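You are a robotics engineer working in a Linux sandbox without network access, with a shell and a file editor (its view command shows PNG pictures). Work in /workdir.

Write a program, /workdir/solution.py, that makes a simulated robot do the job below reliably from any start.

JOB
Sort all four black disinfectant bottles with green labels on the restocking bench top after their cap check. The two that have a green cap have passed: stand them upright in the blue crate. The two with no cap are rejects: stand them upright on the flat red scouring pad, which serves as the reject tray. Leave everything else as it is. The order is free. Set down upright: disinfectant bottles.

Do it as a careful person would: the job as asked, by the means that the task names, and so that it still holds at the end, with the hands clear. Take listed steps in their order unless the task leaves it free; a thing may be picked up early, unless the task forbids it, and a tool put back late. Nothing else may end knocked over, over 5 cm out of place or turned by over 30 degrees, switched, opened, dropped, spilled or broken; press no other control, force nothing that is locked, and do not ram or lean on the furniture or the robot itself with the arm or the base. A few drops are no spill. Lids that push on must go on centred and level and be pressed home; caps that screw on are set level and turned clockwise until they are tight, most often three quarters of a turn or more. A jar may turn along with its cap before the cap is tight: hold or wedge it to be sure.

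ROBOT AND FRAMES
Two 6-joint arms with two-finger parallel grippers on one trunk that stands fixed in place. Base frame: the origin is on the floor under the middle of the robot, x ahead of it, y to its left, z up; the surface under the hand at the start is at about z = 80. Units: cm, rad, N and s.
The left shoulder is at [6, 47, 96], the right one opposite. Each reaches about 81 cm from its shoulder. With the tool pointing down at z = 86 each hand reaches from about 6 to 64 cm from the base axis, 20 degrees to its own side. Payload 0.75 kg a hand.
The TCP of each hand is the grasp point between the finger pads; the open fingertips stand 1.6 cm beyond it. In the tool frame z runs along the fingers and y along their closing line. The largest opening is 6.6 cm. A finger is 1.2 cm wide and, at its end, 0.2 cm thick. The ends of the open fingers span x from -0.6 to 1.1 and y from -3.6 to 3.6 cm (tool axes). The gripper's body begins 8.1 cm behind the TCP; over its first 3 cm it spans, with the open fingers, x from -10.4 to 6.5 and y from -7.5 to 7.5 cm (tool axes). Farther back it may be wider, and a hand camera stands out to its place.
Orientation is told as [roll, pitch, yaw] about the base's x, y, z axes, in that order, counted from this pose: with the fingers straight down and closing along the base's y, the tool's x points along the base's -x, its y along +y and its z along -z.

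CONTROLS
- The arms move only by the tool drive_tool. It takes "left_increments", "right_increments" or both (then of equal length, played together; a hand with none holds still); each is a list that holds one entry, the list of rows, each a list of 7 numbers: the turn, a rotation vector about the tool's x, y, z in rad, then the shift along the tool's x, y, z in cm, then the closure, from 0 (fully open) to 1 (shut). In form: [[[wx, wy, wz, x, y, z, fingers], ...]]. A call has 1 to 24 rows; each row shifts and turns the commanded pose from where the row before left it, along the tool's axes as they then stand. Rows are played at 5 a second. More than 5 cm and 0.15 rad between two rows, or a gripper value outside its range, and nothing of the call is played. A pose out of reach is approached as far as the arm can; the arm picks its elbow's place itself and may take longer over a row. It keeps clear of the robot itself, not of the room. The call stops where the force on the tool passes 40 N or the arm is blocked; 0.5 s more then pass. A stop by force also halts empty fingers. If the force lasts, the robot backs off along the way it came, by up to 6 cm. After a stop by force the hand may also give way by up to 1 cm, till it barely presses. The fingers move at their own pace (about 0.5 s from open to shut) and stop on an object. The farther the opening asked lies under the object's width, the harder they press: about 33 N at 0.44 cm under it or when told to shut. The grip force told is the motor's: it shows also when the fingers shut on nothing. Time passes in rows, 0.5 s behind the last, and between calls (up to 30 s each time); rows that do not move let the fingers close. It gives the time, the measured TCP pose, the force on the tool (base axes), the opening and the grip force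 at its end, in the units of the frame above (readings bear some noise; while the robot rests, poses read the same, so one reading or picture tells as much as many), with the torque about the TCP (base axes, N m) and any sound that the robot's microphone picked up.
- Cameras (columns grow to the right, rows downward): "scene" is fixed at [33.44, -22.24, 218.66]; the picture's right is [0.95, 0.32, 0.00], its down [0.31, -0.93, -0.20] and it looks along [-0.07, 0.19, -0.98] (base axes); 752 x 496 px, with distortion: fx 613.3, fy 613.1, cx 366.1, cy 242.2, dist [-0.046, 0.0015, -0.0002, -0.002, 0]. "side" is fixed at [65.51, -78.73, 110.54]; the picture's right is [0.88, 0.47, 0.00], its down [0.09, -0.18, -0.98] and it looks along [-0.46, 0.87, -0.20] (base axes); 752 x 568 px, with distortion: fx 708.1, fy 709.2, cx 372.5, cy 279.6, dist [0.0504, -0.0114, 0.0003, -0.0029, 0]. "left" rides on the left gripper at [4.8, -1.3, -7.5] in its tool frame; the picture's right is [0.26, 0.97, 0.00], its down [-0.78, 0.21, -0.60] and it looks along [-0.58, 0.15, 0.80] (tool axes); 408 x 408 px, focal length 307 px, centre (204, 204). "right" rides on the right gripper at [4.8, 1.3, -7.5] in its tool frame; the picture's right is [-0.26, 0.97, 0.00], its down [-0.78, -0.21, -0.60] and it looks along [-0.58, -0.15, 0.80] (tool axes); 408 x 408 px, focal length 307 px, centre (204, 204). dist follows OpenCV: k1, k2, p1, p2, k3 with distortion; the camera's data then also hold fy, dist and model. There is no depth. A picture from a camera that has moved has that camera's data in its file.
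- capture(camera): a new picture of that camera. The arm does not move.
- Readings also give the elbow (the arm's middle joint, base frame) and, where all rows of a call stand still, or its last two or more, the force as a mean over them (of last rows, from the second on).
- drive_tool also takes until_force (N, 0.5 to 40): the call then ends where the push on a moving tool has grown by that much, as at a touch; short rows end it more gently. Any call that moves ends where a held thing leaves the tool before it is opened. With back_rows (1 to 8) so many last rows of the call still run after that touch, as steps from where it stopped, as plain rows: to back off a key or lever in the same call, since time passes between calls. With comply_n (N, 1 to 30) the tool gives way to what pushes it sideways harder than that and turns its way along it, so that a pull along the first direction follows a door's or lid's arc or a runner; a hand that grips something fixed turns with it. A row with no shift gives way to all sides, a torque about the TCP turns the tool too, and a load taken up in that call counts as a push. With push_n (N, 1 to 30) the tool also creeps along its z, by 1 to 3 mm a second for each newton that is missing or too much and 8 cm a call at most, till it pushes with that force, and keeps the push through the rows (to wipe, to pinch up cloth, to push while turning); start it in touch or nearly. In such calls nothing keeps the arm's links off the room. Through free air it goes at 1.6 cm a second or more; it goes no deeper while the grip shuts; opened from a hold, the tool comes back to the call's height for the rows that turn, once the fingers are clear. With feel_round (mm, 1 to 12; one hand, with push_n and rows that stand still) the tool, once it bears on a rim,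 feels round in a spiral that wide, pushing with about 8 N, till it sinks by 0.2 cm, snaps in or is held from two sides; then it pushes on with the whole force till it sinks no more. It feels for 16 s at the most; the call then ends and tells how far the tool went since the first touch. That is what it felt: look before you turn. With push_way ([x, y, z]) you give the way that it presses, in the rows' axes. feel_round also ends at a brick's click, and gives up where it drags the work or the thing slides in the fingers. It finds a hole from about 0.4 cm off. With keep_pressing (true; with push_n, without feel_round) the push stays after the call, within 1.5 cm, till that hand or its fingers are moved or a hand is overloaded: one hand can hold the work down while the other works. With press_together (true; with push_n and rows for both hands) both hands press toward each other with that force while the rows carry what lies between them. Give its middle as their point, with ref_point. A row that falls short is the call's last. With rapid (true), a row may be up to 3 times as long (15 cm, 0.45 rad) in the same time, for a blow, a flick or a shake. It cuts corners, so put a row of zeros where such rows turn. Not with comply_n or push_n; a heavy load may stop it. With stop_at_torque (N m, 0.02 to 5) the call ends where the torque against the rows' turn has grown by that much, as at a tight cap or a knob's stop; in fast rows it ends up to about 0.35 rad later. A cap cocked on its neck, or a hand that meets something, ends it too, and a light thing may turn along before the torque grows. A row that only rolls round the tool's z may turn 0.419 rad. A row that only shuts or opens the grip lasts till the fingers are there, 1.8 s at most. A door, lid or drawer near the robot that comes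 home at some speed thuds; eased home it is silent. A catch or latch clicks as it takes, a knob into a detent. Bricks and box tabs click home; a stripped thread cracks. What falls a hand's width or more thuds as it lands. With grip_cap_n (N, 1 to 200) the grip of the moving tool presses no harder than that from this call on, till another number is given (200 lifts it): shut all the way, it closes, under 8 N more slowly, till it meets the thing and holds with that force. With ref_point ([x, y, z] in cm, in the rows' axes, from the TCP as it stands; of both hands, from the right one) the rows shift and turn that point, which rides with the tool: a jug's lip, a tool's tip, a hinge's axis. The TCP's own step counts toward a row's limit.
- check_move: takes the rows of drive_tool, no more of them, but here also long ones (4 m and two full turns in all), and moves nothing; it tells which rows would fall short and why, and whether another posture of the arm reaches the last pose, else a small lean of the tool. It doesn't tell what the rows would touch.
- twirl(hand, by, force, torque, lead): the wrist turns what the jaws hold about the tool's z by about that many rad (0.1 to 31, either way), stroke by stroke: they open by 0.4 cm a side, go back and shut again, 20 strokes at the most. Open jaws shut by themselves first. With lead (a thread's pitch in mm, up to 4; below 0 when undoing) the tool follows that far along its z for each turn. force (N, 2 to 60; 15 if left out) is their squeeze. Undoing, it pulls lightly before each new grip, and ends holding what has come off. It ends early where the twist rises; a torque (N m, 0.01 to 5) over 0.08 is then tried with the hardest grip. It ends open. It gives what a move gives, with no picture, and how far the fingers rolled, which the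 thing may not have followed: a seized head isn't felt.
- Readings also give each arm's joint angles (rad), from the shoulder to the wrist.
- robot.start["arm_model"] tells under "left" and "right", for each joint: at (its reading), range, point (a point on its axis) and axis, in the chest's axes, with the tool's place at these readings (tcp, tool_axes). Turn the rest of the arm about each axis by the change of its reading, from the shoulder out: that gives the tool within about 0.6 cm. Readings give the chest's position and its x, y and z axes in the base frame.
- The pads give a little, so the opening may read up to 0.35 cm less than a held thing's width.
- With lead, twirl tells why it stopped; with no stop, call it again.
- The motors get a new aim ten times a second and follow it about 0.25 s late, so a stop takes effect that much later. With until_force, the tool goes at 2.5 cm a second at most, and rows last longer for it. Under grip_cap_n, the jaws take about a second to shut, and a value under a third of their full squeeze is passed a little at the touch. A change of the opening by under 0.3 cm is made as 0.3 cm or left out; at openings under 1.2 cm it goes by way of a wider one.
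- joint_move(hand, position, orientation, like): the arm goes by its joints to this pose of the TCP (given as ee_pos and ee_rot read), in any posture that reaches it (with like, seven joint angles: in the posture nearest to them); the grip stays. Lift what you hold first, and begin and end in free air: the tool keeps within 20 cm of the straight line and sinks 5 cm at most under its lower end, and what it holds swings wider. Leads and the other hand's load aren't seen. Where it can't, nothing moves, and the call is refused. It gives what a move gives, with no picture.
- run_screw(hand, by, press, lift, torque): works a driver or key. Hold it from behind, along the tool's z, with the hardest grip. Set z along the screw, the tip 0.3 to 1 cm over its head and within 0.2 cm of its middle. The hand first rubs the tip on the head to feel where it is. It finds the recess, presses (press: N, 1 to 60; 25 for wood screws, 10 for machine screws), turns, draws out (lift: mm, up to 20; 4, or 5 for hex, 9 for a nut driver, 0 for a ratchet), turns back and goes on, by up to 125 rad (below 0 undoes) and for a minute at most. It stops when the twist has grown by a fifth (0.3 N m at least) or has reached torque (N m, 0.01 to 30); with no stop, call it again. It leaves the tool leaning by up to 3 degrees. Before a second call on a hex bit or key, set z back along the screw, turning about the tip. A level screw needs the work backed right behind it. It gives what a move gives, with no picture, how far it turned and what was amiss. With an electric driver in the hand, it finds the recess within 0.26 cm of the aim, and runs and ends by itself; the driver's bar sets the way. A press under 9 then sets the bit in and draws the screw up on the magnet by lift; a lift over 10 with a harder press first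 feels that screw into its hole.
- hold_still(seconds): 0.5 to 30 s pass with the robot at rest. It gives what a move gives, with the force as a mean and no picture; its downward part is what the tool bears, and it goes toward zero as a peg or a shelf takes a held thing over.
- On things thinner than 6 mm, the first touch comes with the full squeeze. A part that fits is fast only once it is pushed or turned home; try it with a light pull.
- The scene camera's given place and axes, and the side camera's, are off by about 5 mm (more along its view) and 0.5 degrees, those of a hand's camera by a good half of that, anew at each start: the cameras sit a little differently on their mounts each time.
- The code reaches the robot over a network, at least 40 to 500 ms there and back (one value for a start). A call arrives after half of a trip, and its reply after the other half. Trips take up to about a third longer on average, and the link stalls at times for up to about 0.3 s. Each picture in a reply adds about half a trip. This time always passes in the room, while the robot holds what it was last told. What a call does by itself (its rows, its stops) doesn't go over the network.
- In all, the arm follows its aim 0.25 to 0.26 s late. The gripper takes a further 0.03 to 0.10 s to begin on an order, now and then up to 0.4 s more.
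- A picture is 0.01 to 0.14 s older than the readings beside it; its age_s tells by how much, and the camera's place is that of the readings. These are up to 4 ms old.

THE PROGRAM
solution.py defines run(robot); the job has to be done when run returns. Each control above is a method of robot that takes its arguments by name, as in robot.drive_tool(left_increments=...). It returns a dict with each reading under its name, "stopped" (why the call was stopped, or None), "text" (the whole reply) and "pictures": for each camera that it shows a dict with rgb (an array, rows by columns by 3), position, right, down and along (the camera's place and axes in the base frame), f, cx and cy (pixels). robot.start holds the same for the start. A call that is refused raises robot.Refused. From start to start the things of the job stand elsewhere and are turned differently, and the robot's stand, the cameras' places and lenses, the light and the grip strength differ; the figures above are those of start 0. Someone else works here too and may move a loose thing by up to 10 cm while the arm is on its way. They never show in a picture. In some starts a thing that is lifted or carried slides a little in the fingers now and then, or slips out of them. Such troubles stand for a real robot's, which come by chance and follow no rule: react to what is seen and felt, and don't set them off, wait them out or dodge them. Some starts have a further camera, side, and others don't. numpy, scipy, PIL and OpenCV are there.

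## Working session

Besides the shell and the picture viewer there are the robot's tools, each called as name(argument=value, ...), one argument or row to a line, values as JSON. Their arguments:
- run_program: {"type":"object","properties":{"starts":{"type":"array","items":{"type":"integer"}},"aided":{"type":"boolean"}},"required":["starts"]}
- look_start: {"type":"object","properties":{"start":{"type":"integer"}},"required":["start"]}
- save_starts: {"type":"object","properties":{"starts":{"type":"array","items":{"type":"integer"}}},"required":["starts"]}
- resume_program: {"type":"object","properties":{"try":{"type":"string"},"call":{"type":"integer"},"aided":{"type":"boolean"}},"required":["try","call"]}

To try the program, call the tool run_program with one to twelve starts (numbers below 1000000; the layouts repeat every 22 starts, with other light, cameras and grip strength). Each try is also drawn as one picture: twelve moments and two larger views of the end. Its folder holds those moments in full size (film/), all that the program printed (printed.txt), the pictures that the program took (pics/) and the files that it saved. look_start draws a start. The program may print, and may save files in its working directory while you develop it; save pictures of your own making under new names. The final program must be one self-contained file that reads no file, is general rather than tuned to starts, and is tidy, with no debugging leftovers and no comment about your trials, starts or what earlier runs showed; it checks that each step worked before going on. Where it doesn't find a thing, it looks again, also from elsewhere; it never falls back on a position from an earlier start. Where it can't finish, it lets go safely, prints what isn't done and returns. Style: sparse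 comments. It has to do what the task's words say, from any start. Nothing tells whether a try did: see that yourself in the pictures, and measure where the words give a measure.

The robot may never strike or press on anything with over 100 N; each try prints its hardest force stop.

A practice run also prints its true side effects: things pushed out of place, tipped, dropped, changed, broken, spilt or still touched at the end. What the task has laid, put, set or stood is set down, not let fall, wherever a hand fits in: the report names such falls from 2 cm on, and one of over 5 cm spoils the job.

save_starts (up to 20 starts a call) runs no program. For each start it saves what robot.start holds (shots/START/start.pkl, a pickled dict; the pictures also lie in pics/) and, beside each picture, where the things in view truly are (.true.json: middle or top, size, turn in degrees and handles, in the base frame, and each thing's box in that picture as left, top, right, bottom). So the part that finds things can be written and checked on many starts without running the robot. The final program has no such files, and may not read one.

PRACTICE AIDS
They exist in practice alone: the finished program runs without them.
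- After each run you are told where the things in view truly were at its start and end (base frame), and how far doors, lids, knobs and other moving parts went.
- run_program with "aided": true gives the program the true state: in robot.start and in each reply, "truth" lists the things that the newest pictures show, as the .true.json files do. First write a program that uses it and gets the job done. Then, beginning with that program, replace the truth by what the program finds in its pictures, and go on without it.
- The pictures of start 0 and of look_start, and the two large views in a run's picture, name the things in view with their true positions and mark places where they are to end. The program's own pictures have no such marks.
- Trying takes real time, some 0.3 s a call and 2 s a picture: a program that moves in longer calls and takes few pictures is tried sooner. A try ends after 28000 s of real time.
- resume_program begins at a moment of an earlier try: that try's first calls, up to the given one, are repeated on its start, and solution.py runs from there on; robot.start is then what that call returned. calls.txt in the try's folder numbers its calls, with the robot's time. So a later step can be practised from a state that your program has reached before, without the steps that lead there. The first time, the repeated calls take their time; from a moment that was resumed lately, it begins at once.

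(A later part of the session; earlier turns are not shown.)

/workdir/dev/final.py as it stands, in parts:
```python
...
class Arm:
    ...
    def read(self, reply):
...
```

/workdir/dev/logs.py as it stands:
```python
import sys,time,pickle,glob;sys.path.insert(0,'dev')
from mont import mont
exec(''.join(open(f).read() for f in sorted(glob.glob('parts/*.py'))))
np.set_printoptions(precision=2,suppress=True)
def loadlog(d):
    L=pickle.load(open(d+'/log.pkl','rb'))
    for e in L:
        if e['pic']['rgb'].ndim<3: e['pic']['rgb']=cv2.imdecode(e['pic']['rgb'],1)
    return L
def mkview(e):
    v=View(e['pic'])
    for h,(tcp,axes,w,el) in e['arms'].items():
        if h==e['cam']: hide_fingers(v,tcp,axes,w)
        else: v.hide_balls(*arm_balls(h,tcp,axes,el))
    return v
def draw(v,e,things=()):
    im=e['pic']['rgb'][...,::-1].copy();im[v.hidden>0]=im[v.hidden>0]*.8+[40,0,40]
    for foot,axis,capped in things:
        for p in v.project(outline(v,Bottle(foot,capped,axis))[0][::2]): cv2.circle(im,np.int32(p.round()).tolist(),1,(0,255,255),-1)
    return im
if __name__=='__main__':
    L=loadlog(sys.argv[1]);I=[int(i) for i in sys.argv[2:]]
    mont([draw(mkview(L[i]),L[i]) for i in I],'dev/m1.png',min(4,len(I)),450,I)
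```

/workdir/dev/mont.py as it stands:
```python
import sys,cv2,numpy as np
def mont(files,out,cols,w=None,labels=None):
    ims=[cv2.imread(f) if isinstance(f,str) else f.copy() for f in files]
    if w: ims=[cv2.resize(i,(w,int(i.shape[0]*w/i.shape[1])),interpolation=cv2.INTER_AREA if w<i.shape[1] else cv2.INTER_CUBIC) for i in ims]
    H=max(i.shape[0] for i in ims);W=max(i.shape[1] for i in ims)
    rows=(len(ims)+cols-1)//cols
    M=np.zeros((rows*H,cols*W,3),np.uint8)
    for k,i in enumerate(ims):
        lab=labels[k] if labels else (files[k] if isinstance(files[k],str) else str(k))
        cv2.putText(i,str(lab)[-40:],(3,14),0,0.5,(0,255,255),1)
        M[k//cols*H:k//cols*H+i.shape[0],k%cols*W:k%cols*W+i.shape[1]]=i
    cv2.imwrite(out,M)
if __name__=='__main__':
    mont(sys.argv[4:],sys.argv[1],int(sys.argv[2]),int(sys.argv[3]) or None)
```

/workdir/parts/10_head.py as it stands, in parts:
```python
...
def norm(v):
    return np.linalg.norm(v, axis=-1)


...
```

run_program(
  starts=[0,1,2],
  aided=true,
)

```text
start 0: the program ran to its end; ended at 352 s after 186 calls; force stops 0; side effects: pine tipped; pine tipped; pine tipped; pine tipped; spilled 512 ml or g; something was spilt; picture: runs/017_start0/film.png
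truly, at the start (base frame, cm): pine disinfectant bottle middle [27.2, 32.2, 89.3], turned 85.0 degrees; crate top [48.5, 18.4, 81.2], turned 90.0 degrees; pine disinfectant bottle middle [29.9, 2.4, 89.3], turned -165.0 degrees; pine disinfectant bottle middle [29.6, -6.7, 89.3], turned -13.0 degrees; scouring pad middle [45.7, -10.4, 80.5], turned -49.0 degrees; pine disinfectant bottle middle [32.3, -29.0, 89.3], turned -145.0 degrees; pine disinfectant cap middle [29.9, 2.4, 97.9], turned -165.0 degrees; pine disinfectant cap middle [27.2, 32.2, 97.9], turned 85.0 degrees; plastic crate middle [48.5, 18.4, 86.0], turned 90.0 degrees; measuring jug middle [69.8, 4.9, 87.2], turned 90.0 degrees; kitchen scale tare button middle [69.7, -22.5, 81.9], slid to -0.0 (shut 0.0, open 0.2)
truly, at the end (base frame, cm): pine disinfectant bottle middle [34.2, 42.4, 83.0], turned 145.0 degrees; crate top [48.5, 18.4, 81.2], turned 90.0 degrees; pine disinfectant bottle middle [33.2, -9.3, 83.0], turned -174.0 degrees; pine disinfectant bottle middle [43.9, -17.8, 83.0], turned -138.0 degrees; scouring pad middle [46.7, -9.8, 80.5], turned -41.0 degrees; pine disinfectant bottle middle [40.3, -38.1, 83.0], turned -139.0 degrees; pine disinfectant cap middle [39.4, 49.3, 82.9], turned 145.0 degrees; bathroom cleaner cap middle [55.0, -60.0, 104.0], turned -95.0 degrees; bathroom cleaner bottle middle [55.0, -60.0, 92.1], turned -95.0 degrees; toilet cleaner cap middle [56.4, -72.2, 101.1], turned -85.0 degrees; pine disinfectant cap middle [34.2, -17.9, 82.9], turned -174.0 degrees
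truly, parts that move: kitchen scale tare button slides from 0 (shut) to 2 (open) mm: -0 at the start, -0 to -0 on the way, -0 at the end; print key slides from 0 (shut) to 4 (open) mm: -0 at the start, -0 to -0 on the way, -0 at the end; clear key slides from 0 (shut) to 4 (open) mm: -0 at the start, -0 to -0 on the way, -0 at the end; checker power switch turns from 8 (shut) to -8 (open) degrees: -8 at the start, -8 to -8 on the way, -8 at the end
Looking again: knocked
Looking again: knocked
Looking again: the hand camera does not show the bottle where it should be
Looking again: the hand camera does not show the bottle where it should be
Looking again: the hand camera does not show the bottle where it should be
Looking again: the hand camera does not show the bottle where it should be
Looking again: stopped in row 8 (right hand): the held thing left the tool; the commanded pose is now the measured one
Looking again: knocked
Looking again: knocked
Looking again: stopped in row 11 (right hand): the held thing left the tool; the commanded pose is now the measured one
Looking again: the hand camera does not show the bottle where it should be
Looking again: the hand camera does not show the bottle where it should be
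Looking again: the hand camera does not show the bottle where it should be
Looking again: knocked
Looking again: knocked
Not done: the capped bottle at [32.4 -0.2] is not in the crate.
Not done: the open bottle at [ 34.6 -31.4] is not on the pad.
Not done: the open bottle at [38.1 46.1] is not on the pad.
Not done: the capped bottle at [ 34.2 -18.4] is not in the crate.

start 1: the program ran to its end; ended at 491 s after 327 calls; force stops 0; side effects: pine tipped; spilled 457 ml or g; something was spilt; picture: runs/017_start1/film.png
truly, at the start (base frame, cm): pine disinfectant bottle middle [36.1, 17.2, 89.3], turned 158.0 degrees; crate top [56.0, 24.5, 81.2], turned -90.0 degrees; pine disinfectant bottle middle [31.3, 7.8, 89.3], turned 23.0 degrees; pine disinfectant bottle middle [42.5, 0.0, 89.3], turned 77.0 degrees; scouring pad middle [50.6, -22.2, 80.5], turned -115.0 degrees; pine disinfectant bottle middle [34.9, -14.0, 89.3], turned 48.0 degrees; pine disinfectant cap middle [36.1, 17.2, 97.9], turned 158.0 degrees; pine disinfectant cap middle [31.3, 7.8, 97.9], turned 23.0 degrees; plastic crate middle [56.0, 24.5, 86.0], turned -90.0 degrees
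truly, at the end (base frame, cm): pine disinfectant bottle middle [55.9, 30.2, 90.5], turned -177.0 degrees; crate top [56.0, 24.5, 81.2], turned -90.0 degrees; pine disinfectant bottle middle [51.5, 19.2, 90.5], turned 47.0 degrees; pine disinfectant bottle middle [49.5, -7.7, 83.0], turned 51.0 degrees; scouring pad middle [48.8, -18.7, 80.4], turned -116.0 degrees; pine disinfectant bottle middle [48.2, -21.2, 90.2], turned 26.0 degrees; bathroom cleaner cap middle [55.0, -65.0, 104.0], turned -95.0 degrees; pine disinfectant cap middle [55.9, 30.2, 99.1], turned -177.0 degrees; pine disinfectant cap middle [51.5, 19.2, 99.1], turned 47.0 degrees; bathroom cleaner bottle middle [55.0, -65.0, 92.1], turned -95.0 degrees
truly, parts that move: kitchen scale tare button slides from 0 (shut) to 2 (open) mm: -0 at the start, -0 to -0 on the way, -0 at the end; print key slides from 0 (shut) to 4 (open) mm: -0 at the start, -0 to -0 on the way, -0 at the end; clear key slides from 0 (shut) to 4 (open) mm: -0 at the start, -0 to -0 on the way, -0 at the end; checker power switch turns from 8 (shut) to -8 (open) degrees: -8 at the start, -8 to -8 on the way, -8 at the end; floor soap pump slides from 0 (shut) to 30 (open) mm: -0 at the start, -0 to -0 on the way, -0 at the end
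Looking again: the two cameras disagree on the bottle's place
Looking again: knocked
Looking again: knocked
Looking again: knocked
Looking again: knocked
Looking again: knocked
Looking again: knocked
Looking again: knocked
Not done: the open bottle at [42.6 -1.9] is not on the pad.

start 2: the program ran to its end; ended at 679 s after 348 calls; force stops 0; side effects: pine tipped; pine tipped; spilled 193 ml or g; something was spilt; picture: runs/017_start2/film.png
truly, at the start (base frame, cm): pine disinfectant bottle middle [29.4, 15.7, 89.3], turned 73.0 degrees; crate top [56.0, 22.8, 81.2], turned -90.0 degrees; pine disinfectant bottle middle [29.4, 4.8, 89.3], turned 150.0 degrees; pine disinfectant bottle middle [47.1, -0.5, 89.3], turned -75.0 degrees; scouring pad middle [60.7, -13.7, 80.5], turned 22.0 degrees; pine disinfectant bottle middle [40.9, -16.8, 89.3], turned -68.0 degrees; pine disinfectant cap middle [29.4, 15.7, 97.9], turned 73.0 degrees; pine disinfectant cap middle [29.4, 4.8, 97.9], turned 150.0 degrees; plastic crate middle [56.0, 22.8, 86.0], turned -90.0 degrees
truly, at the end (base frame, cm): pine disinfectant bottle middle [57.1, 27.9, 90.5], turned 106.0 degrees; crate top [56.0, 22.8, 81.2], turned -90.0 degrees; pine disinfectant bottle middle [35.7, -1.3, 83.0], turned -152.0 degrees; pine disinfectant bottle middle [55.3, -8.5, 83.7], turned -120.0 degrees; scouring pad middle [60.8, -13.8, 80.5], turned 22.0 degrees; pine disinfectant bottle middle [41.0, -17.0, 89.3], turned -69.0 degrees; bathroom cleaner cap middle [55.0, -65.0, 104.0], turned -95.0 degrees; pine disinfectant cap middle [57.1, 27.9, 99.1], turned 106.0 degrees; bathroom cleaner bottle middle [55.0, -65.0, 92.1], turned -95.0 degrees
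truly, parts that move: kitchen scale tare button slides from 0 (shut) to 2 (open) mm: -0 at the start, -0 to -0 on the way, -0 at the end; floor soap pump slides from 0 (shut) to 30 (open) mm: -0 at the start, -0 to -0 on the way, -0 at the end
Looking again: the two cameras disagree on the bottle's place
Looking again: knocked
Looking again: knocked
Looking again: the hand camera does not show the bottle where it should be
Looking again: the hand camera does not show the bottle where it should be
Looking again: the hand camera does not show the bottle where it should be
Looking again: the hand camera does not show the bottle where it should be
Looking again: the hand camera does not show the bottle where it should be
Looking again: the hand camera does not show the bottle where it should be
Looking again: the hand camera does not show the bottle where it should be
Looking again: the hand camera does not show the bottle where it should be
Looking again: the hand camera does not show the bottle where it should be
Looking again: the hand camera does not show the bottle where it should be
Looking again: the hand camera does not show the bottle where it should be
Looking again: the hand camera does not show the bottle where it should be
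Looking again: the hand camera does not show the bottle where it should be
Looking again: the hand camera does not show the bottle where it should be
Looking again: the hand camera does not show the bottle where it should be
Looking again: the hand camera does not show the bottle where it should be
Looking again: the hand camera does not show the bottle where it should be
Looking again: the hand camera does not show the bottle where it should be
Looking again: the hand camera does not show the bottle where it should be
Looking again: the hand camera does not show the bottle where it should be
Not done: the open bottle at [ 41.9 -17.7] is not on the pad.
Not done: the open bottle at [49.  -2.9] is not on the pad.
Not done: the capped bottle at [32.2  6.9] is not in the crate.
```

```bash
cd /workdir; cat dev/see.out; for s in 0 1 2; do echo == $s; grep -E '^(survey|move|KNOCK|  !! (sight|carry|swing|touch)|  swung|  weak)' runs/017_start$s/trace.txt | sed 's/ pad\[.*//; s/the hand camera.*//; s/; the comm.*//; s/  */ /g' | uniq | head -48 | cut -c1-130; done
```

```text
735 [0.35 0.4  0.43 0.45 0.53 0.63] 6 [0.84 0.53 0.47 0.45 0.34 0.32] 169.517808675766
== 0
survey C[27.5 31.9 80. ] C[30. 2.3 80. ] o[ 32. -28.6 80. ] o[29.7 -6.9 80. ]
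move right [ 32. -28.61 97.7 0. 0.26] [43.86 -7.17 98.6 0. 0.26]
KNOCK [ 0.56 -0.83 0. ]
survey C[27.5 31.9 80. ] C[30. 2.3 80. ] o[29.7 -6.9 80. ] o[ 34.8 -31. 80. ]
move right [30.03 -7.33 97.7 0. 0.26] [44.14 -7.53 98.6 0. 0.26]
KNOCK [ 0.86 -0.5 0. ]
survey C[27.5 32. 80. ] C[30. 2.3 80. ] o[ 34.8 -31. 80. ] o[ 44.6 -21.6 80. ]
move right [ 35.15 -31.39 97.7 0. 0.26] [ 49.21 -12.5 98.6 0. 0.26]
 weak 11 0.16
 !! sight 
survey C[27.5 31.9 80. ] C[30. 2.3 80. ] o[ 44.7 -21.7 80. ] o[ 44.7 -41.1 80. ]
move right [ 44.97 -21.92 97.7 0. 0.26] [ 49.23 -12.49 98.6 0. 0.26]
 weak 13 0.31
 !! sight 
survey C[27.5 31.9 80. ] C[30. 2.3 80. ] o[ 44.7 -41.1 80. ] o[ 43.8 -42.2 83.1]LIES131
move right [ 32.33 -29.26 83.1 -1.44 0.26] [ 42. -28. 97.7 -1.1 0.26]
 weak 15 0.39
 !! sight 
survey C[27.5 31.9 80. ] C[30. 2.3 80. ] o[ 44.7 -41.1 80. ] o[ 30.7 -17.8 83.1]LIES-21
move right [ 47.5 -24.39 83.1 -0.87 0.26] [ 34. -16. 97.7 -1.31 0.26]
 swung [ 28.31 -16.18 97.3 ] 2.29 [ 8.6 13.1 -2.2]
 weak 21 0.49
 weak 23 0.45
 weak 26 0.19
 !! sight 
survey C[27.5 32. 80. ] C[30. 2.3 80. ] o[ 28.3 -14.1 80. ] o[ 44.7 -41.1 80. ]
move right [ 28.49 -14.28 97.7 0. 0.26] [ 49.23 -12.49 98.6 0. 0.26]
 !! carry_to stopped in row 8 (right hand): the held thing left the tool
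survey C[27.5 31.9 80. ] C[30. 2.3 80. ] o[ 28.5 -14.1 80. ] o[ 44.7 -41.1 80. ]
move right [ 28.62 -14.2 97.7 0. 0.26] [ 49.23 -12.49 98.6 0. 0.26]
KNOCK [ 0.83 -0.56 0. ]
survey C[27.5 32. 80. ] C[30. 2.3 80. ] o[ 28.7 -13.8 80. ] o[ 44.7 -41.1 80. ]
move right [ 28.78 -13.8 97.7 0. 0.26] [ 49.19 -12.43 98.6 0. 0.26]
KNOCK [ 0.81 -0.59 -0. ]
survey C[27.5 31.9 80. ] C[30. 2.3 80. ] o[ 37.2 -20.1 80. ] o[ 44.7 -41.1 80. ]
move right [ 37.47 -20.41 97.7 0. 0.26] [ 49.27 -12.56 98.6 0. 0.26]
KNOCK [ 0.75 0.66 -0. ]
survey C[27.5 31.9 80. ] C[30. 2.3 80. ] o[ 44.7 -41.1 80. ] o[ 46.6 -10.6 80.9]
move right [ 46.78 -10.64 98.6 0. 0.35] [ 49.4 -11.7 98.6 0. 0.35]
 weak 48 0.27
 !! sight 
survey C[27.5 32. 80. ] C[30. 2.3 80. ] o[ 44.7 -41.1 80. ] o[ 39.4 -17.7 80. ]
move right [ 45.01 -41.26 97.7 0. 0.26] [ 49.39 -11.76 98.6 0. 0.26]
 weak 50 0.2
 !! sight 
survey C[27.5 31.9 80. ] C[30. 2.3 80. ] o[ 39.4 -17.7 80. ] o[ 42.8 -42.6 80. ]
move right [ 39.63 -17.73 97.7 0. 0.26] [ 49.39 -11.71 98.6 0. 0.26]
 weak 52 0.22
== 1
survey C[35.4 17.8 80. ] C[30.4 8.5 80. ] o[41.7 0.7 80. ] o[ 33.9 -13. 80. ]
move right [ 33.94 -13.01 97.7 0. 0.26] [ 51.71 -18.79 98.6 0. 0.26]
survey C[35.4 17.7 80. ] C[30.4 8.5 80. ] o[41.4 0.8 80. ] o[ 33.9 -13. 80. ]
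move right [ 35.47 -14.02 97.7 0. 0.26] [ 53.07 -19.63 98.6 0. 0.26]
KNOCK [ 0.74 -0.67 -0. ]
survey o[41.4 0.6 80. ] C[35.4 17.8 80. ] C[30.4 8.5 80. ] o[ 35.2 -15.3 83.1]LIES-38
move right [ 50.43 -27.24 83.1 -1.09 0.26] [ 35.21 -13.91 97.7 -1.53 0.26]
 swung [ 34.77 -11.89 98.09] 2.51 [-0.1 -0.9 -1.3]
survey C[35.4 17.7 80. ] C[30.4 8.5 80. ] o[41.3 0.7 80. ] o[ 33.2 -13.1 80. ]
move right [ 34.68 -14.14 97.7 0. 0.26] [ 52.99 -19.56 98.6 0. 0.26]
survey o[ 51. -18.8 80.9] C[35.4 17.7 80. ] C[30.4 8.5 80. ] o[41.6 0.8 80. ]
move right [42.97 0.08 97.7 0. 0.44] [ 47.98 -25.32 98.6 0. 0.44]
KNOCK [ 0.79 -0.61 -0. ]
survey o[ 50.4 -20.4 80. ] C[35.4 17.7 80. ] C[30.4 8.5 80. ] o[40.7 -2.3 83.1]LIES-42
move right [ 51.87 -20.87 97.7 0. 0.26] [ 49.83 -26.04 98.6 0. 0.26]
KNOCK [ 0.5 -0.86 0. ]
survey C[35.4 17.7 80. ] C[30.4 8.5 80. ] o[40.8 -2.3 83.1]LIES-42 o[ 48.6 -19. 80. ]
move right [ 50.23 -18.97 97.7 0. 0.26] [ 48.78 -23.56 98.6 0. 0.26]
KNOCK [ 0.54 -0.84 -0. ]
survey C[35.4 17.7 80. ] C[30.4 8.6 80. ] o[40.9 -2.2 83.1]LIES-42 o[ 47.7 -18.2 80. ]
move right [ 49.53 -17.94 97.7 0. 0.26] [ 48.15 -23.05 98.6 0. 0.26]
KNOCK [ 0.55 -0.83 -0. ]
survey C[35.4 17.7 80. ] C[30.4 8.5 80. ] o[40.9 -2.2 83.1]LIES-41 o[ 46.8 -17.7 80. ]
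move right [ 48.72 -17.33 97.7 0. 0.26] [ 47.26 -22.26 98.6 0. 0.26]
KNOCK [-0.82 -0.58 0. ]
survey C[35.4 17.7 80. ] C[30.4 8.5 80. ] o[41.4 -1.4 83.1]LIES-44 o[ 47.7 -16.6 80. ]
move right [ 49.63 -16.12 97.7 0. 0.26] [ 48.18 -21.42 98.6 0. 0.26]
KNOCK [-0.82 -0.58 0. ]
survey C[35.4 17.7 80. ] C[30.4 8.6 80. ] o[41.5 -1.2 83.1]LIES-43 o[ 48.3 -16. 80. ]
move right [ 50.26 -15.54 97.7 0. 0.26] [ 48.76 -21.12 98.6 0. 0.26]
survey o[ 47.1 -20.9 80.9] C[35.4 17.7 80. ] C[30.4 8.5 80. ] o[41.3 -1.5 83.1]LIES-39
move left [36.5 17.28 97.7 0. 0.26] [56.36 30.31 98.9 0. 0.26]
survey C[30.4 8.5 80. ] o[ 47. -20.9 80.9] o[41.3 -1.5 83.1]LIES-39 C[55.2 30.6 81.2]
move left [31.34 7.85 97.7 0. 0.26] [51.66 19.14 98.9 0. 0.26]
survey o[ 47. -20.9 80.9] o[41.3 -1.5 83.1]LIES-39 C[50.6 19.8 81.2] C[55.2 30.6 81.2]
survey o[ 47. -20.9 80.9] C[50.7 19.8 81.2] o[41.3 -1.5 83.1]LIES-39 C[55.2 30.6 81.2]
== 2
survey C[28.8 5.4 80. ] C[28.8 16.4 80. ] o[ 40.9 -16.5 80. ] o[47. 0.1 80. ]
move right [47.01 0.13 97.7 0. 0.87] [ 63.82 -11.01 98.6 0. 0.87]
survey C[28.8 5.4 80. ] C[28.8 16.4 80. ] o[ 40.9 -16.5 80. ] o[47. 0.2 80. ]
move right [48.09 -0.99 97.7 0. 0.87] [ 64.76 -12.01 98.6 0. 0.87]
KNOCK [ 0.73 -0.68 -0. ]
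survey C[28.7 5.5 80. ] C[29. 16.3 80. ] o[ 40.9 -16.5 80. ] o[48.1 -1.8 83.1]LIES-41
move left [29.66 4.39 97.7 0. 0.26] [57.18 27.52 98.9 0. 0.26]
KNOCK [ 0.48 -0.88 0. ]
survey C[29. 16.3 80. ] o[ 41. -16.6 80. ] o[48.1 -1.8 83.1]LIES-41 C[30.7 3.8 83.1]LIES-60
move left [ 40.36 -12.3 83.1 -0. 0.7 ] [29.49 4.83 97.7 -0. 0.7 ]
 weak 18 0.43
 weak 20 0.38
 !! sight 
survey C[28.9 16.3 80. ] o[ 41. -16.6 80. ] o[48.1 -1.7 83.1]LIES-41 C[30.7 3.8 83.1]LIES-60
move left [ 40.36 -12.29 83.1 0. 0.7 ] [29.49 4.83 97.7 0. 0.7 ]
 weak 22 0.45
 weak 24 0.39
 !! sight 
survey C[28.7 16.5 80. ] o[ 41. -16.6 80. ] o[48.1 -1.7 83.1]LIES-41 C[30.7 3.8 83.1]LIES-60
move left [ 40.37 -12.29 83.1 0. 0.7 ] [29.49 4.83 97.7 0. 0.7 ]
 weak 26 0.42
 weak 28 0.38
 !! sight 
survey C[28.7 16.4 80. ] o[ 41. -16.6 80. ] o[48.1 -1.7 83.1]LIES-41 C[30.7 3.8 83.1]LIES-60
move left [ 40.38 -12.28 83.1 0. 0.7 ] [29.49 4.83 97.7 0. 0.7 ]
 weak 30 0.42
 !! sight 
survey C[28.7 16.4 80. ] o[ 41. -16.6 80. ] o[48.1 -1.7 83.1]LIES-41 C[30.6 3.8 83.1]LIES-60
move left [ 40.36 -12.29 83.1 0. 0.7 ] [29.49 4.83 97.7 0. 0.7 ]
 weak 32 0.43
 weak 34 0.4
 !! sight 
survey C[28.8 16.4 80. ] o[ 41. -16.6 80. ] o[48.1 -1.7 83.1]LIES-42 C[30.7 3.8 83.1]LIES-60
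move left [ 40.37 -12.28 83.1 0. 0.7 ] [29.49 4.83 97.7 0. 0.7 ]
 weak 36 0.43
 weak 38 0.42
 !! sight 
survey C[28.7 16.5 80. ] o[ 41. -16.7 80. ] o[48.1 -1.7 83.1]LIES-42 C[30.6 3.8 83.1]LIES-60
move left [ 40.36 -12.29 83.1 0. 0.7 ] [29.49 4.83 97.7 0. 0.7 ]
 weak 40 0.41
 !! sight 
survey C[28.6 16.5 80. ] o[ 41. -16.6 80. ] o[48.1 -1.8 83.1]LIES-41 C[30.7 2.9 83.1]LIES-61
move left [ 40.03 -13.36 83.1 -0.01 0.7 ] [29.49 4.83 97.7 -0.01 0.7 ]
 weak 43 0.45
 weak 46 0.29
 !! sight 
survey C[28.7 16.4 80. ] o[ 41. -16.7 80. ] o[48.1 -1.8 83.1]LIES-41 C[31. 5.6 83.1]LIES-62
move left [29.53 15.68 97.7 0. 0.26] [57.16 27.63 98.9 0. 0.26]
```

```bash
cd /workdir && cat > dev/seats.py <<'E'
import sys,glob,re,numpy as np
np.set_printoptions(precision=2,suppress=True)
num=lambda s:np.array([float(x) for x in s.replace(',',' ').split()])
R=[]
for d in sorted(sum([glob.glob(a) for a in sys.argv[2:]],[])):
    T=open(d+'/trace.txt').read().split('\n');st=0
    for l in T:
        B=re.findall(r'\[([^]]*)\]',l)
        if l.startswith('move'): hand=l.split()[1];pick=num(B[0]);lean=pick[4];cap=abs(num(B[1])[2]-98.9)<.05;st=1
        if l.startswith('  sight') and st==1: pre=num(B[2])
        if l.startswith('  tie') and st==1: st=2;was=num(B[0])
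        if l.startswith('  sight') and st==2: R.append((round(np.degrees(lean)),d[5:],cap,pre,num(B[2]),l.split()[-1]));st=0
        if 'left the tool' in l and st==2: st=3
        if l.startswith('survey'):
            if st==3:
                F=[num(x) for x in re.findall(r'[oC]\[([^]]*)\]',l)];f=min(F,key=lambda f:np.linalg.norm(f-was))
                a=pick[:2]-[6,47 if hand=='left' else -47];h=np.arctan2(a[1],a[0])+pick[3];e=(f-was)[:2]
                R.append((round(np.degrees(lean)),d[5:],cap,pre,'SLIP fwd,side',np.array([e@[np.cos(h),np.sin(h)],e@[-np.sin(h),np.cos(h)]])))
            st=0
print(len(R))
for r in sorted(R,key=lambda r:r[0]):
    if r[0]>=int(sys.argv[1]) or isinstance(r[4],str): print(*r)
E
python3 dev/seats.py 45 'runs/009*' 'runs/015*'
```

```text
69
15 009_start104 True [-0.2   0.2   0.54] SLIP fwd,side [-0.29  0.31]
15 009_start104 True [-0.38  0.16  0.56] SLIP fwd,side [-0.67  0.65]
25 009_start104 False [-0.24  0.11  0.48] SLIP fwd,side [-0.51  0.17]
25 009_start107 False [-0.3   0.28  0.37] SLIP fwd,side [-0.4   0.13]
25 015_start107 False [-0.24  0.35  0.4 ] SLIP fwd,side [-0.21 -0.4 ]
30 009_start104 True [-0.47  0.31  0.79] SLIP fwd,side [-0.7   0.41]
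35 009_start105 False [-0.52  0.05  0.2 ] SLIP fwd,side [-0.95 -0.64]
35 009_start106 False [-0.44 -0.13  0.33] SLIP fwd,side [-0.52 -0.41]
35 009_start106 False [-0.36 -0.06  0.32] SLIP fwd,side [-0.5  -0.23]
45 009_start104 False [-0.23 -0.02  0.22] [-0.08 -0.17  0.15] 2.73
45 009_start106 True [-0.48  0.06  0.54] [-0.32  0.17  0.4 ] 3.46
45 015_start104 False [-0.29  0.04  0.52] [ 0.14 -0.15  0.75] 2.64
45 015_start106 True [-0.42  0.05  0.66] [-0.19  0.1   0.55] 3.5
50 009_start102 False [-0.33  0.17  0.27] [-0.08 -0.13  0.07] 2.81
50 015_start106 False [-0.43 -0.06  0.29] [ 0.21 -0.14  0.22] 2.67
55 009_start106 False [-0.45 -0.02  0.22] [-0.18  0.09  0.07] 2.78
55 009_start106 False [-0.5  -0.17  0.13] [-0.24  0.01 -0.03] 2.77
55 009_start106 False [-0.26  0.07  0.32] [-0.24 -0.18  0.2 ] 2.77
55 009_start106 False [-0.57  0.05  0.2 ] [-0.26 -0.19  0.24] 2.76
55 009_start106 False [-0.16 -0.09  0.17] [1.65 0.03 0.77] 2.42
55 009_start106 False [-0.34 -0.18  0.1 ] [-0.14 -0.15 -0.04] 2.7
55 009_start106 False [-0.45 -0.22  0.19] [-0.12 -0.16  0.03] 2.7
55 009_start106 False [-0.17  0.04  0.43] [1.63 0.04 1.26] 2.56
60 009_start101 False [-0.38  0.    0.03] [-0.26 -0.15 -0.33] 2.69
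60 009_start106 False [-0.25 -0.01  0.13] [ 1.69 -0.01  0.68] 2.41
60 009_start106 False [-0.24  0.1   0.4 ] [ 0.54 -0.01  0.73] 2.55
60 009_start106 False [-0.26 -0.12  0.05] [-0.08  0.14 -0.22] 2.69
70 009_start101 False [-0.5   0.11  0.04] [-0.39 -0.07 -0.14] 2.65
```

```bash
cd /workdir && cat > dev/t1.py <<'E'
import sys;sys.path.insert(0,'dev')
from logs import *
A=loadlog('runs/017_start0');B=loadlog('runs/017_start2')
S=[A[15],A[19],A[21],A[26],B[18],B[20],B[43],B[45]]
mont([draw(mkview(e),e) for e in S],'dev/m1.png',4,380,list(range(8)))
E
python3 dev/t1.py; grep -A22 'weak 15' runs/017_start0/trace.txt | sed 's/  */ /g'| cut -c1-130 | grep -v glance
```

```text
 weak 15 0.39
 !! sight the hand camera does not show the bottle where it should be
survey C[27.5 31.9 80. ] C[30. 2.3 80. ] o[ 44.7 -41.1 80. ] o[ 30.7 -17.8 83.1]LIES-21 pad[ 45.87 -10.28 2.32] crate[48.39 17.61 
move right [ 47.5 -24.39 83.1 -0.87 0.26] [ 34. -16. 97.7 -1.31 0.26]
 sight 17 [ 47.39 -24.4 82.36] moved [-0.11 -0.01 -0.74] tool [-1.91 -0.33 9.4 ] axis [ 53. -21.8] w 6.61
 sight 19 [ 47.72 -24.48 82.42] moved [ 0.33 -0.08 0.05] tool [-1.48 0.21 3.99] axis [ 53.1 -21.5] w 6.61
 sight 20 [ 47.76 -24.51 82.54] moved [ 0.05 -0.02 0.12] tool [-0.48 0.03 0.38] axis [ 53. -21.9] w 6.61
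 swung [ 28.31 -16.18 97.3 ] 2.29 [ 8.6 13.1 -2.2]
 weak 21 0.49
 sight 21 [ 27.55 -15.89 100.14] moved [-1.15 0.44 -1.67] tool [1.26 0.09 1.88] axis [-1.1 -1.2] w 2.26
 carried [ 28.76 -16.36 102.2 ] neck [ 27.55 -15.89 100.14] F [ 1.6 2.1 -9.7]
 weak 23 0.45
 sight 23 [ 27.63 -15.48 101.78] moved [ 0.06 0.25 -0.07] tool [1.31 0.35 1.93] axis [0.3 0.9] w 2.26
 carried [ 27.55 -15.89 102.2 ] neck [ 27.63 -15.48 101.78] F [ 2.5 2.2 -10.3]
 sight 24 [ 34.04 -16.02 102.45] moved [ 0.22 -0.23 -0.63] tool [1.19 0.26 2.61] axis [-1.5 -0.4] w 2.23
 carried [ 34. -16. 102.2] neck [ 34.04 -16.02 102.45] F [ -9.9 -12.2 -8.8]
 down [ 0.04 -0.07 -2.66] F [0.3 1. 5. ]
 weak 26 0.19
 !! sight the hand camera does not show the bottle where it should be
survey C[27.5 32. 80. ] C[30. 2.3 80. ] o[ 28.3 -14.1 80. ] o[ 44.7 -41.1 80. ] pad[ 45.86 -10.25 2.32] crate[48.39 17.6 1.56] loc
```

View /workdir/dev/m1.png

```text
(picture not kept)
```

```bash
cd /workdir && cat dev/exp1.py; for s in 4 13 49; do echo == $s; cut -c1-170 runs/008_start$s/printed.txt; done; grep -l "left the tool" runs/00[1-7]*/printed.txt | xargs grep -c "left the tool"; grep -n -i "seat\b.*=\|SEAT *=" runs/005_start0/solution.py runs/007_start49/solution.py | head
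```

```text
def _run(robot):
    arms = {hand: Arm(robot, hand) for hand in SHOULDER}
    lookout = Lookout(robot, list(arms.values()))
    for a in arms.values(): a.park()
    arm=arms['right']
    for lean in (15,40):
      w=lookout.survey()
      b=min((b for b in w.bottles if not b.capped),key=lambda b:abs(norm((b.foot-SHOULDER['right'])[:2])-46))
      pick=np.r_[b.foot+GRIP_HEIGHT*UP,0,np.radians(lean)]
      t=Transfer(lookout,arm,Move('right',b,pick,pick,0))
      grip,near,far=way_out('right',pick);arm.follow([far]);neck=t.sight(grip[:3],3.5)
      for x,dz in [(0.3,0),(-1.5,0),(0,0),(-1.2,0),(-.3,0),(-.9,0),(-.6,0),(-.6,.5),(-.6,-.5)]:
        try:
            arm.nudge(neck+(near-grip)[:3]-arm.tcp);neck=t.sight(neck,3.)
            for _ in range(2):
                aim=neck-x*arm.axes[:,0]+dz*UP
                arm.nudge(aim-arm.tcp,1.);arm.settle(aim,.15);neck=t.sight(neck,1.5)
            s0=(neck-arm.tcp)@arm.axes;at=arm.tcp.copy();t.seat=s0;n0=neck
            arm.fingers(1.);t.check_grip();s1=t.seat;w1=arm.width
            arm.nudge(6*UP,1.2);t.check_grip();s2=t.seat;w2=arm.width
            _say('EXP',lean,x,dz,s0[[0,2]].round(1),s1[[0,2]].round(1),w1,s2[[0,2]].round(1),w2)
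            arm.touch_down(n0+arm.tcp-t.neck());arm.fingers(0.)
        except Interrupted as e:
            _say('EXP',lean,x,dz,'lost');arm.nudge(3*UP);arm.fingers(0.)
      arm.withdraw()
== 4
== 13
== 49
runs/004_start0/printed.txt:1
runs/005_start2/printed.txt:2
runs/005_start4/printed.txt:1
runs/005_start8/printed.txt:1
runs/007_start49/printed.txt:5
runs/007_start49/solution.py:904:        self.seat, self.height_error = np.zeros(3), 0.0
runs/007_start49/solution.py:957:            self.seat = (self.sight(self.neck(), 2.0, 0.3) - self.arm.tcp) @ self.arm.axes
```

```bash
cd /workdir; for s in 4 13 49; do echo == $s; grep EXP runs/008_start$s/trace.txt | sed 's/  */ /g'; done; grep -n -B3 -A1 "left the tool" runs/005_start{2,4,8}/printed.txt | cut -c1-200 | head -30
```

```text
== 4
EXP 15 0.3 0 [0.4 0.4] [0.4 0.4] 2.76 [0.9 0.6] 2.36
EXP 15 -1.5 0 lost
EXP 15 0 0 [0.2 0.4] [0.2 0.5] 2.84 [0.2 0.5] 2.84
EXP 15 -1.2 0 lost
EXP 15 -0.3 0 [-0.2 0.2] [-0.2 0.3] 2.98 [-0.1 0.4] 2.84
EXP 15 -0.9 0 [-0.9 0.1] [-0.9 0.3] 2.98 [-0.8 0.4] 2.84
EXP 15 -0.6 0 [-0.6 0.1] [-0.6 0.3] 2.96 [-0.5 0.4] 2.84
EXP 15 -0.6 0.5 [-0.6 0.4] [-0.6 0.5] 2.84 [-0.6 0.5] 2.84
EXP 15 -0.6 -0.5 [-0.8 -0.6] [-0.8 -0.4] 3.88 [-0.7 0.4] 2.84
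EXP 40 0.3 0 [0.3 0.1] [0.4 0.1] 2.44 [0.4 0.1] 2.44
EXP 40 -1.5 0 [-1.5 -0.1] [-1.5 0.4] 3.64 [-1.3 0.9] 2.76
EXP 40 0 0 [ 0. -0.1] [ 0.3 -0. ] 2.4 [ 0.4 -0.1] 2.4
EXP 40 -1.2 0 [-1.1 -0.1] [-1. 0.1] 3.68 [-0.4 0.7] 2.72
EXP 40 -0.3 0 [-0.9 -0.3] [-0.3 0.4] 2.88 [-0.2 0.5] 2.72
EXP 40 -0.9 0 [-1.4 -0.3] [-1.1 0.1] 3.66 [-0.3 0.6] 2.68
EXP 40 -0.6 0 [-0.9 -0.3] [-0.5 0.2] 3.12 [-0.2 0.5] 2.72
EXP 40 -0.6 0.5 [-0.6 0.2] [-0.2 0.6] 2.72 [-0.2 0.5] 2.72
EXP 40 -0.6 -0.5 [-1. -0.4] [-0.3 0.4] 2.84 [-0.1 0.5] 2.72
== 13
EXP 15 0.3 0 [0.6 0.2] [0.6 0.2] 2.61 [0.6 0.1] 2.61
EXP 15 -1.5 0 lost
EXP 15 0 0 [0.2 0.2] [0.2 0.2] 2.61 [0.2 0.2] 2.61
EXP 15 -1.2 0 [-1.1 0.1] [-1. 0.1] 2.61 [-1. 0.] 2.61
EXP 15 -0.3 0 [-0.3 0.1] [-0.3 0.1] 2.65 [-0.3 0.1] 2.65
EXP 15 -0.9 0 [-0.9 0.2] [-0.8 0.2] 2.61 [-0.8 0.1] 2.61
EXP 15 -0.6 0 [-0.4 0.3] [-0.5 0.3] 2.57 [-0.4 0.3] 2.57
EXP 15 -0.6 0.5 [-0.6 0.5] [-0.5 0.5] 2.54 [-0.5 0.4] 2.54
EXP 15 -0.6 -0.5 [-0.5 -0.1] [-0.5 -0.1] 2.69 [-0.5 -0.1] 2.69
EXP 40 0.3 0 [-0.2 -0.1] [-0.2 -0.1] 2.69 [-0.1 -0.2] 2.69
EXP 40 -1.5 0 lost
EXP 40 0 0 [-0.4 -0.1] [-0.3 -0. ] 2.77 [-0.2 -0.1] 2.77
EXP 40 -1.2 0 [-1.3 -0.3] [-1.7 0.5] 2.34 [-1.3 0.4] 2.26
EXP 40 -0.3 0 [-0.4 -0.2] [-0.2 -0.2] 2.81 [-0. -0.3] 2.81
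EXP 40 -0.9 0 [-0.8 -0.2] [-0.8 0.1] 2.77 [-0.7 0.1] 2.77
EXP 40 -0.6 0 [-0.7 -0.2] [-0.6 0.1] 2.81 [-0.6 0. ] 2.77
EXP 40 -0.6 0.5 [-0.2 0.3] [-0. 0.3] 2.69 [0.2 0.1] 2.69
EXP 40 -0.6 -0.5 [-0.9 -0.6] [-0.8 0.1] 2.77 [-0.8 0. ] 2.73
== 49
EXP 15 0.3 0 [ 0.2 -0.4] [0.4 0.3] 3.04 [0.5 0.6] 2.73
EXP 15 -1.5 0 [-1.5 -0.1] [-1.6 0.7] 2.88 [-1.5 0.8] 2.73
EXP 15 0 0 [0. 0.2] [0.2 0.6] 2.85 [0.4 0.6] 2.73
EXP 15 -1.2 0 [-1.2 -0. ] [-1.3 0.7] 2.88 [-1.2 0.8] 2.73
EXP 15 -0.3 0 [-0.3 0.1] [-0.2 0.6] 2.85 [-0.1 0.7] 2.7
EXP 15 -0.9 0 [-1. 0.1] [-1. 0.8] 2.76 [-0.9 0.8] 2.73
EXP 15 -0.6 0 [-0.6 0.3] [-0.4 0.5] 3.01 [-0.3 0.8] 2.7
EXP 15 -0.6 0.5 [-0.5 0.5] [-0.4 0.8] 2.7 [-0.2 0.6] 2.7
EXP 15 -0.6 -0.5 lost
EXP 40 0.3 0 [ 0. -0.] [-0. 0.1] 2.64 [0. 0.] 2.64
EXP 40 -1.5 0 [-1.7 -0.1] [-1.1 0.9] 3.07 [-0.7 1.1] 2.7
EXP 40 0 0 lost
EXP 40 -1.2 0 [-1.3 0. ] [-0.5 0.9] 2.7 [-0.5 0.8] 2.7
EXP 40 -0.3 0 [-0.3 0.1] [0. 0.2] 2.6 [0.1 0. ] 2.6
EXP 40 -0.9 0 [-1.3 -0.4] [-0.6 0.6] 3.01 [-0.4 0.8] 2.7
EXP 40 -0.6 0 [-0.8 -0.3] [-0.4 0.5] 3.01 [-0.2 0.7] 2.7
EXP 40 -0.6 0.5 [-0.6 0.1] [-0.3 0.6] 2.76 [-0.2 0.7] 2.73
EXP 40 -0.6 -0.5 [-1.2 -0.7] [-0.5 0.4] 3.16 [-0.1 0.7] 2.7
runs/005_start2/printed.txt-16-    at cmd [ 41.2 -16.5  98.2] err [-0.39 -0.29 -0.56] F [-11.   -7.2  -0.9] w 6.6 bottle-tcp [ 0.1 -0.  -8.4] tilt 0 foot 80.0
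runs/005_start2/printed.txt-17-    shut cmd [ 41.2 -16.5  98.2] err [-0.25 -0.25 -0.42] F [-7.2 -6.3  0. ] w 2.67 bottle-tcp [-0.3  0.3 -8.4] tilt 3 foot 79.9
runs/005_start2/printed.txt-18-    lift cmd [ 40.9 -16.8 103.2] err [-0.13 -0.17 -2.9 ] F [  2.6   1.  -13.9] w 2.66 bottle-tcp [-0.6  0.1 -8.3] tilt 4 foot 82.4
runs/005_start2/printed.txt:19:INTERRUPTED stopped in row 4 (right hand): the held thing left the tool; the commanded pose is now the measured one [ 44.49 -16.63 102.77]
runs/005_start2/printed.txt-20-    trouble cmd [ 44.5 -16.6 102.8] err [0. 0. 0.] F [2.9 2.3 2. ] w 0.0 bottle-tcp [ -3.6  -0.4 -13.5] tilt 0 foot 80.0
--
runs/005_start2/printed.txt-33-move left [29.4  15.7  97.7   0.    0.26] [56.   28.3  98.9   0.    0.26]
runs/005_start2/printed.txt-34-    at cmd [29.5 15.6 97.8] err [-0.13  0.04 -0.13] F [ 0.7 -0.4  4.9] w 6.6 bottle-tcp [ 0.   0.  -8.4] tilt 0 foot 80.0
runs/005_start2/printed.txt-35-    shut cmd [29.5 15.6 97.8] err [-0.11  0.03 -0.15] F [-4.9  5.   1.4] w 3.39 bottle-tcp [-0.1 -0.  -8.4] tilt 0 foot 80.0
runs/005_start2/printed.txt:36:INTERRUPTED stopped in row 9 (left hand): the held thing left the tool; the commanded pose is now the measured one [ 29.39  15.78 101.32]
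runs/005_start2/printed.txt-37-    trouble cmd [ 29.4  15.8 101.3] err [0. 0. 0.] F [-0.8  2.  -2.9] w 0.0 bottle-tcp [  0.3   1.2 -12. ] tilt 0 foot 80.0
--
runs/005_start4/printed.txt-4-move right [ 33.7  -14.1   97.7    0.     0.26] [ 51.68 -14.69  98.6    0.     0.26]
runs/005_start4/printed.txt-5-    at cmd [ 33.7 -14.   97.8] err [-0.08 -0.2  -0.13] F [-1.8 -2.   4.8] w 6.6 bottle-tcp [ 0.1  0.1 -8.4] tilt 0 foot 80.0
runs/005_start4/printed.txt-6-    shut cmd [ 33.7 -14.   97.8] err [-0.19 -0.02 -0.18] F [-3.3 -3.5  5.6] w 3.04 bottle-tcp [ 0.3 -0.1 -8.3] tilt 1 foot 80.0
runs/005_start4/printed.txt:7:INTERRUPTED stopped in row 6 (right hand): the held thing left the tool; the commanded pose is now the measured one [ 33.66 -14.14 100.01]
runs/005_start4/printed.txt-8-    trouble cmd [ 33.7 -14.1 100. ] err [0. 0. 0.] F [0.3 0.1 0.5] w 0.0 bottle-tcp [  0.3   0.4 -10.5] tilt 5 foot 79.9
--
runs/005_start8/printed.txt-26-move left [28.2  19.9  97.7   0.    0.26] [51.5  22.5  98.9   0.    0.26]
runs/005_start8/printed.txt-27-    at cmd [28.2 19.8 97.6] err [ 0.02  0.15 -0.02] F [0.  1.4 5.6] w 6.6 bottle-tcp [-0.  -0.  -8.3] tilt 0 foot 80.0
runs/005_start8/printed.txt-28-    shut cmd [28.2 19.8 97.6] err [ 0.07  0.11 -0.06] F [1.1 0.  6.1] w 3.45 bottle-tcp [-0.2 -0.2 -8.2] tilt 1 foot 80.0
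runs/005_start8/printed.txt:29:INTERRUPTED stopped in row 9 (left hand): the held thing left the tool; the commanded pose is now the measured one [ 28.04  20.06 101.72]
runs/005_start8/printed.txt-30-    trouble cmd [ 28.   20.1 101.7] err [0. 0. 0.] F [ 0.7 -0.5 -0.5] w 0.0 bottle-tcp [ -0.1   0.5 -12.4] tilt 0 foot 80.0
```

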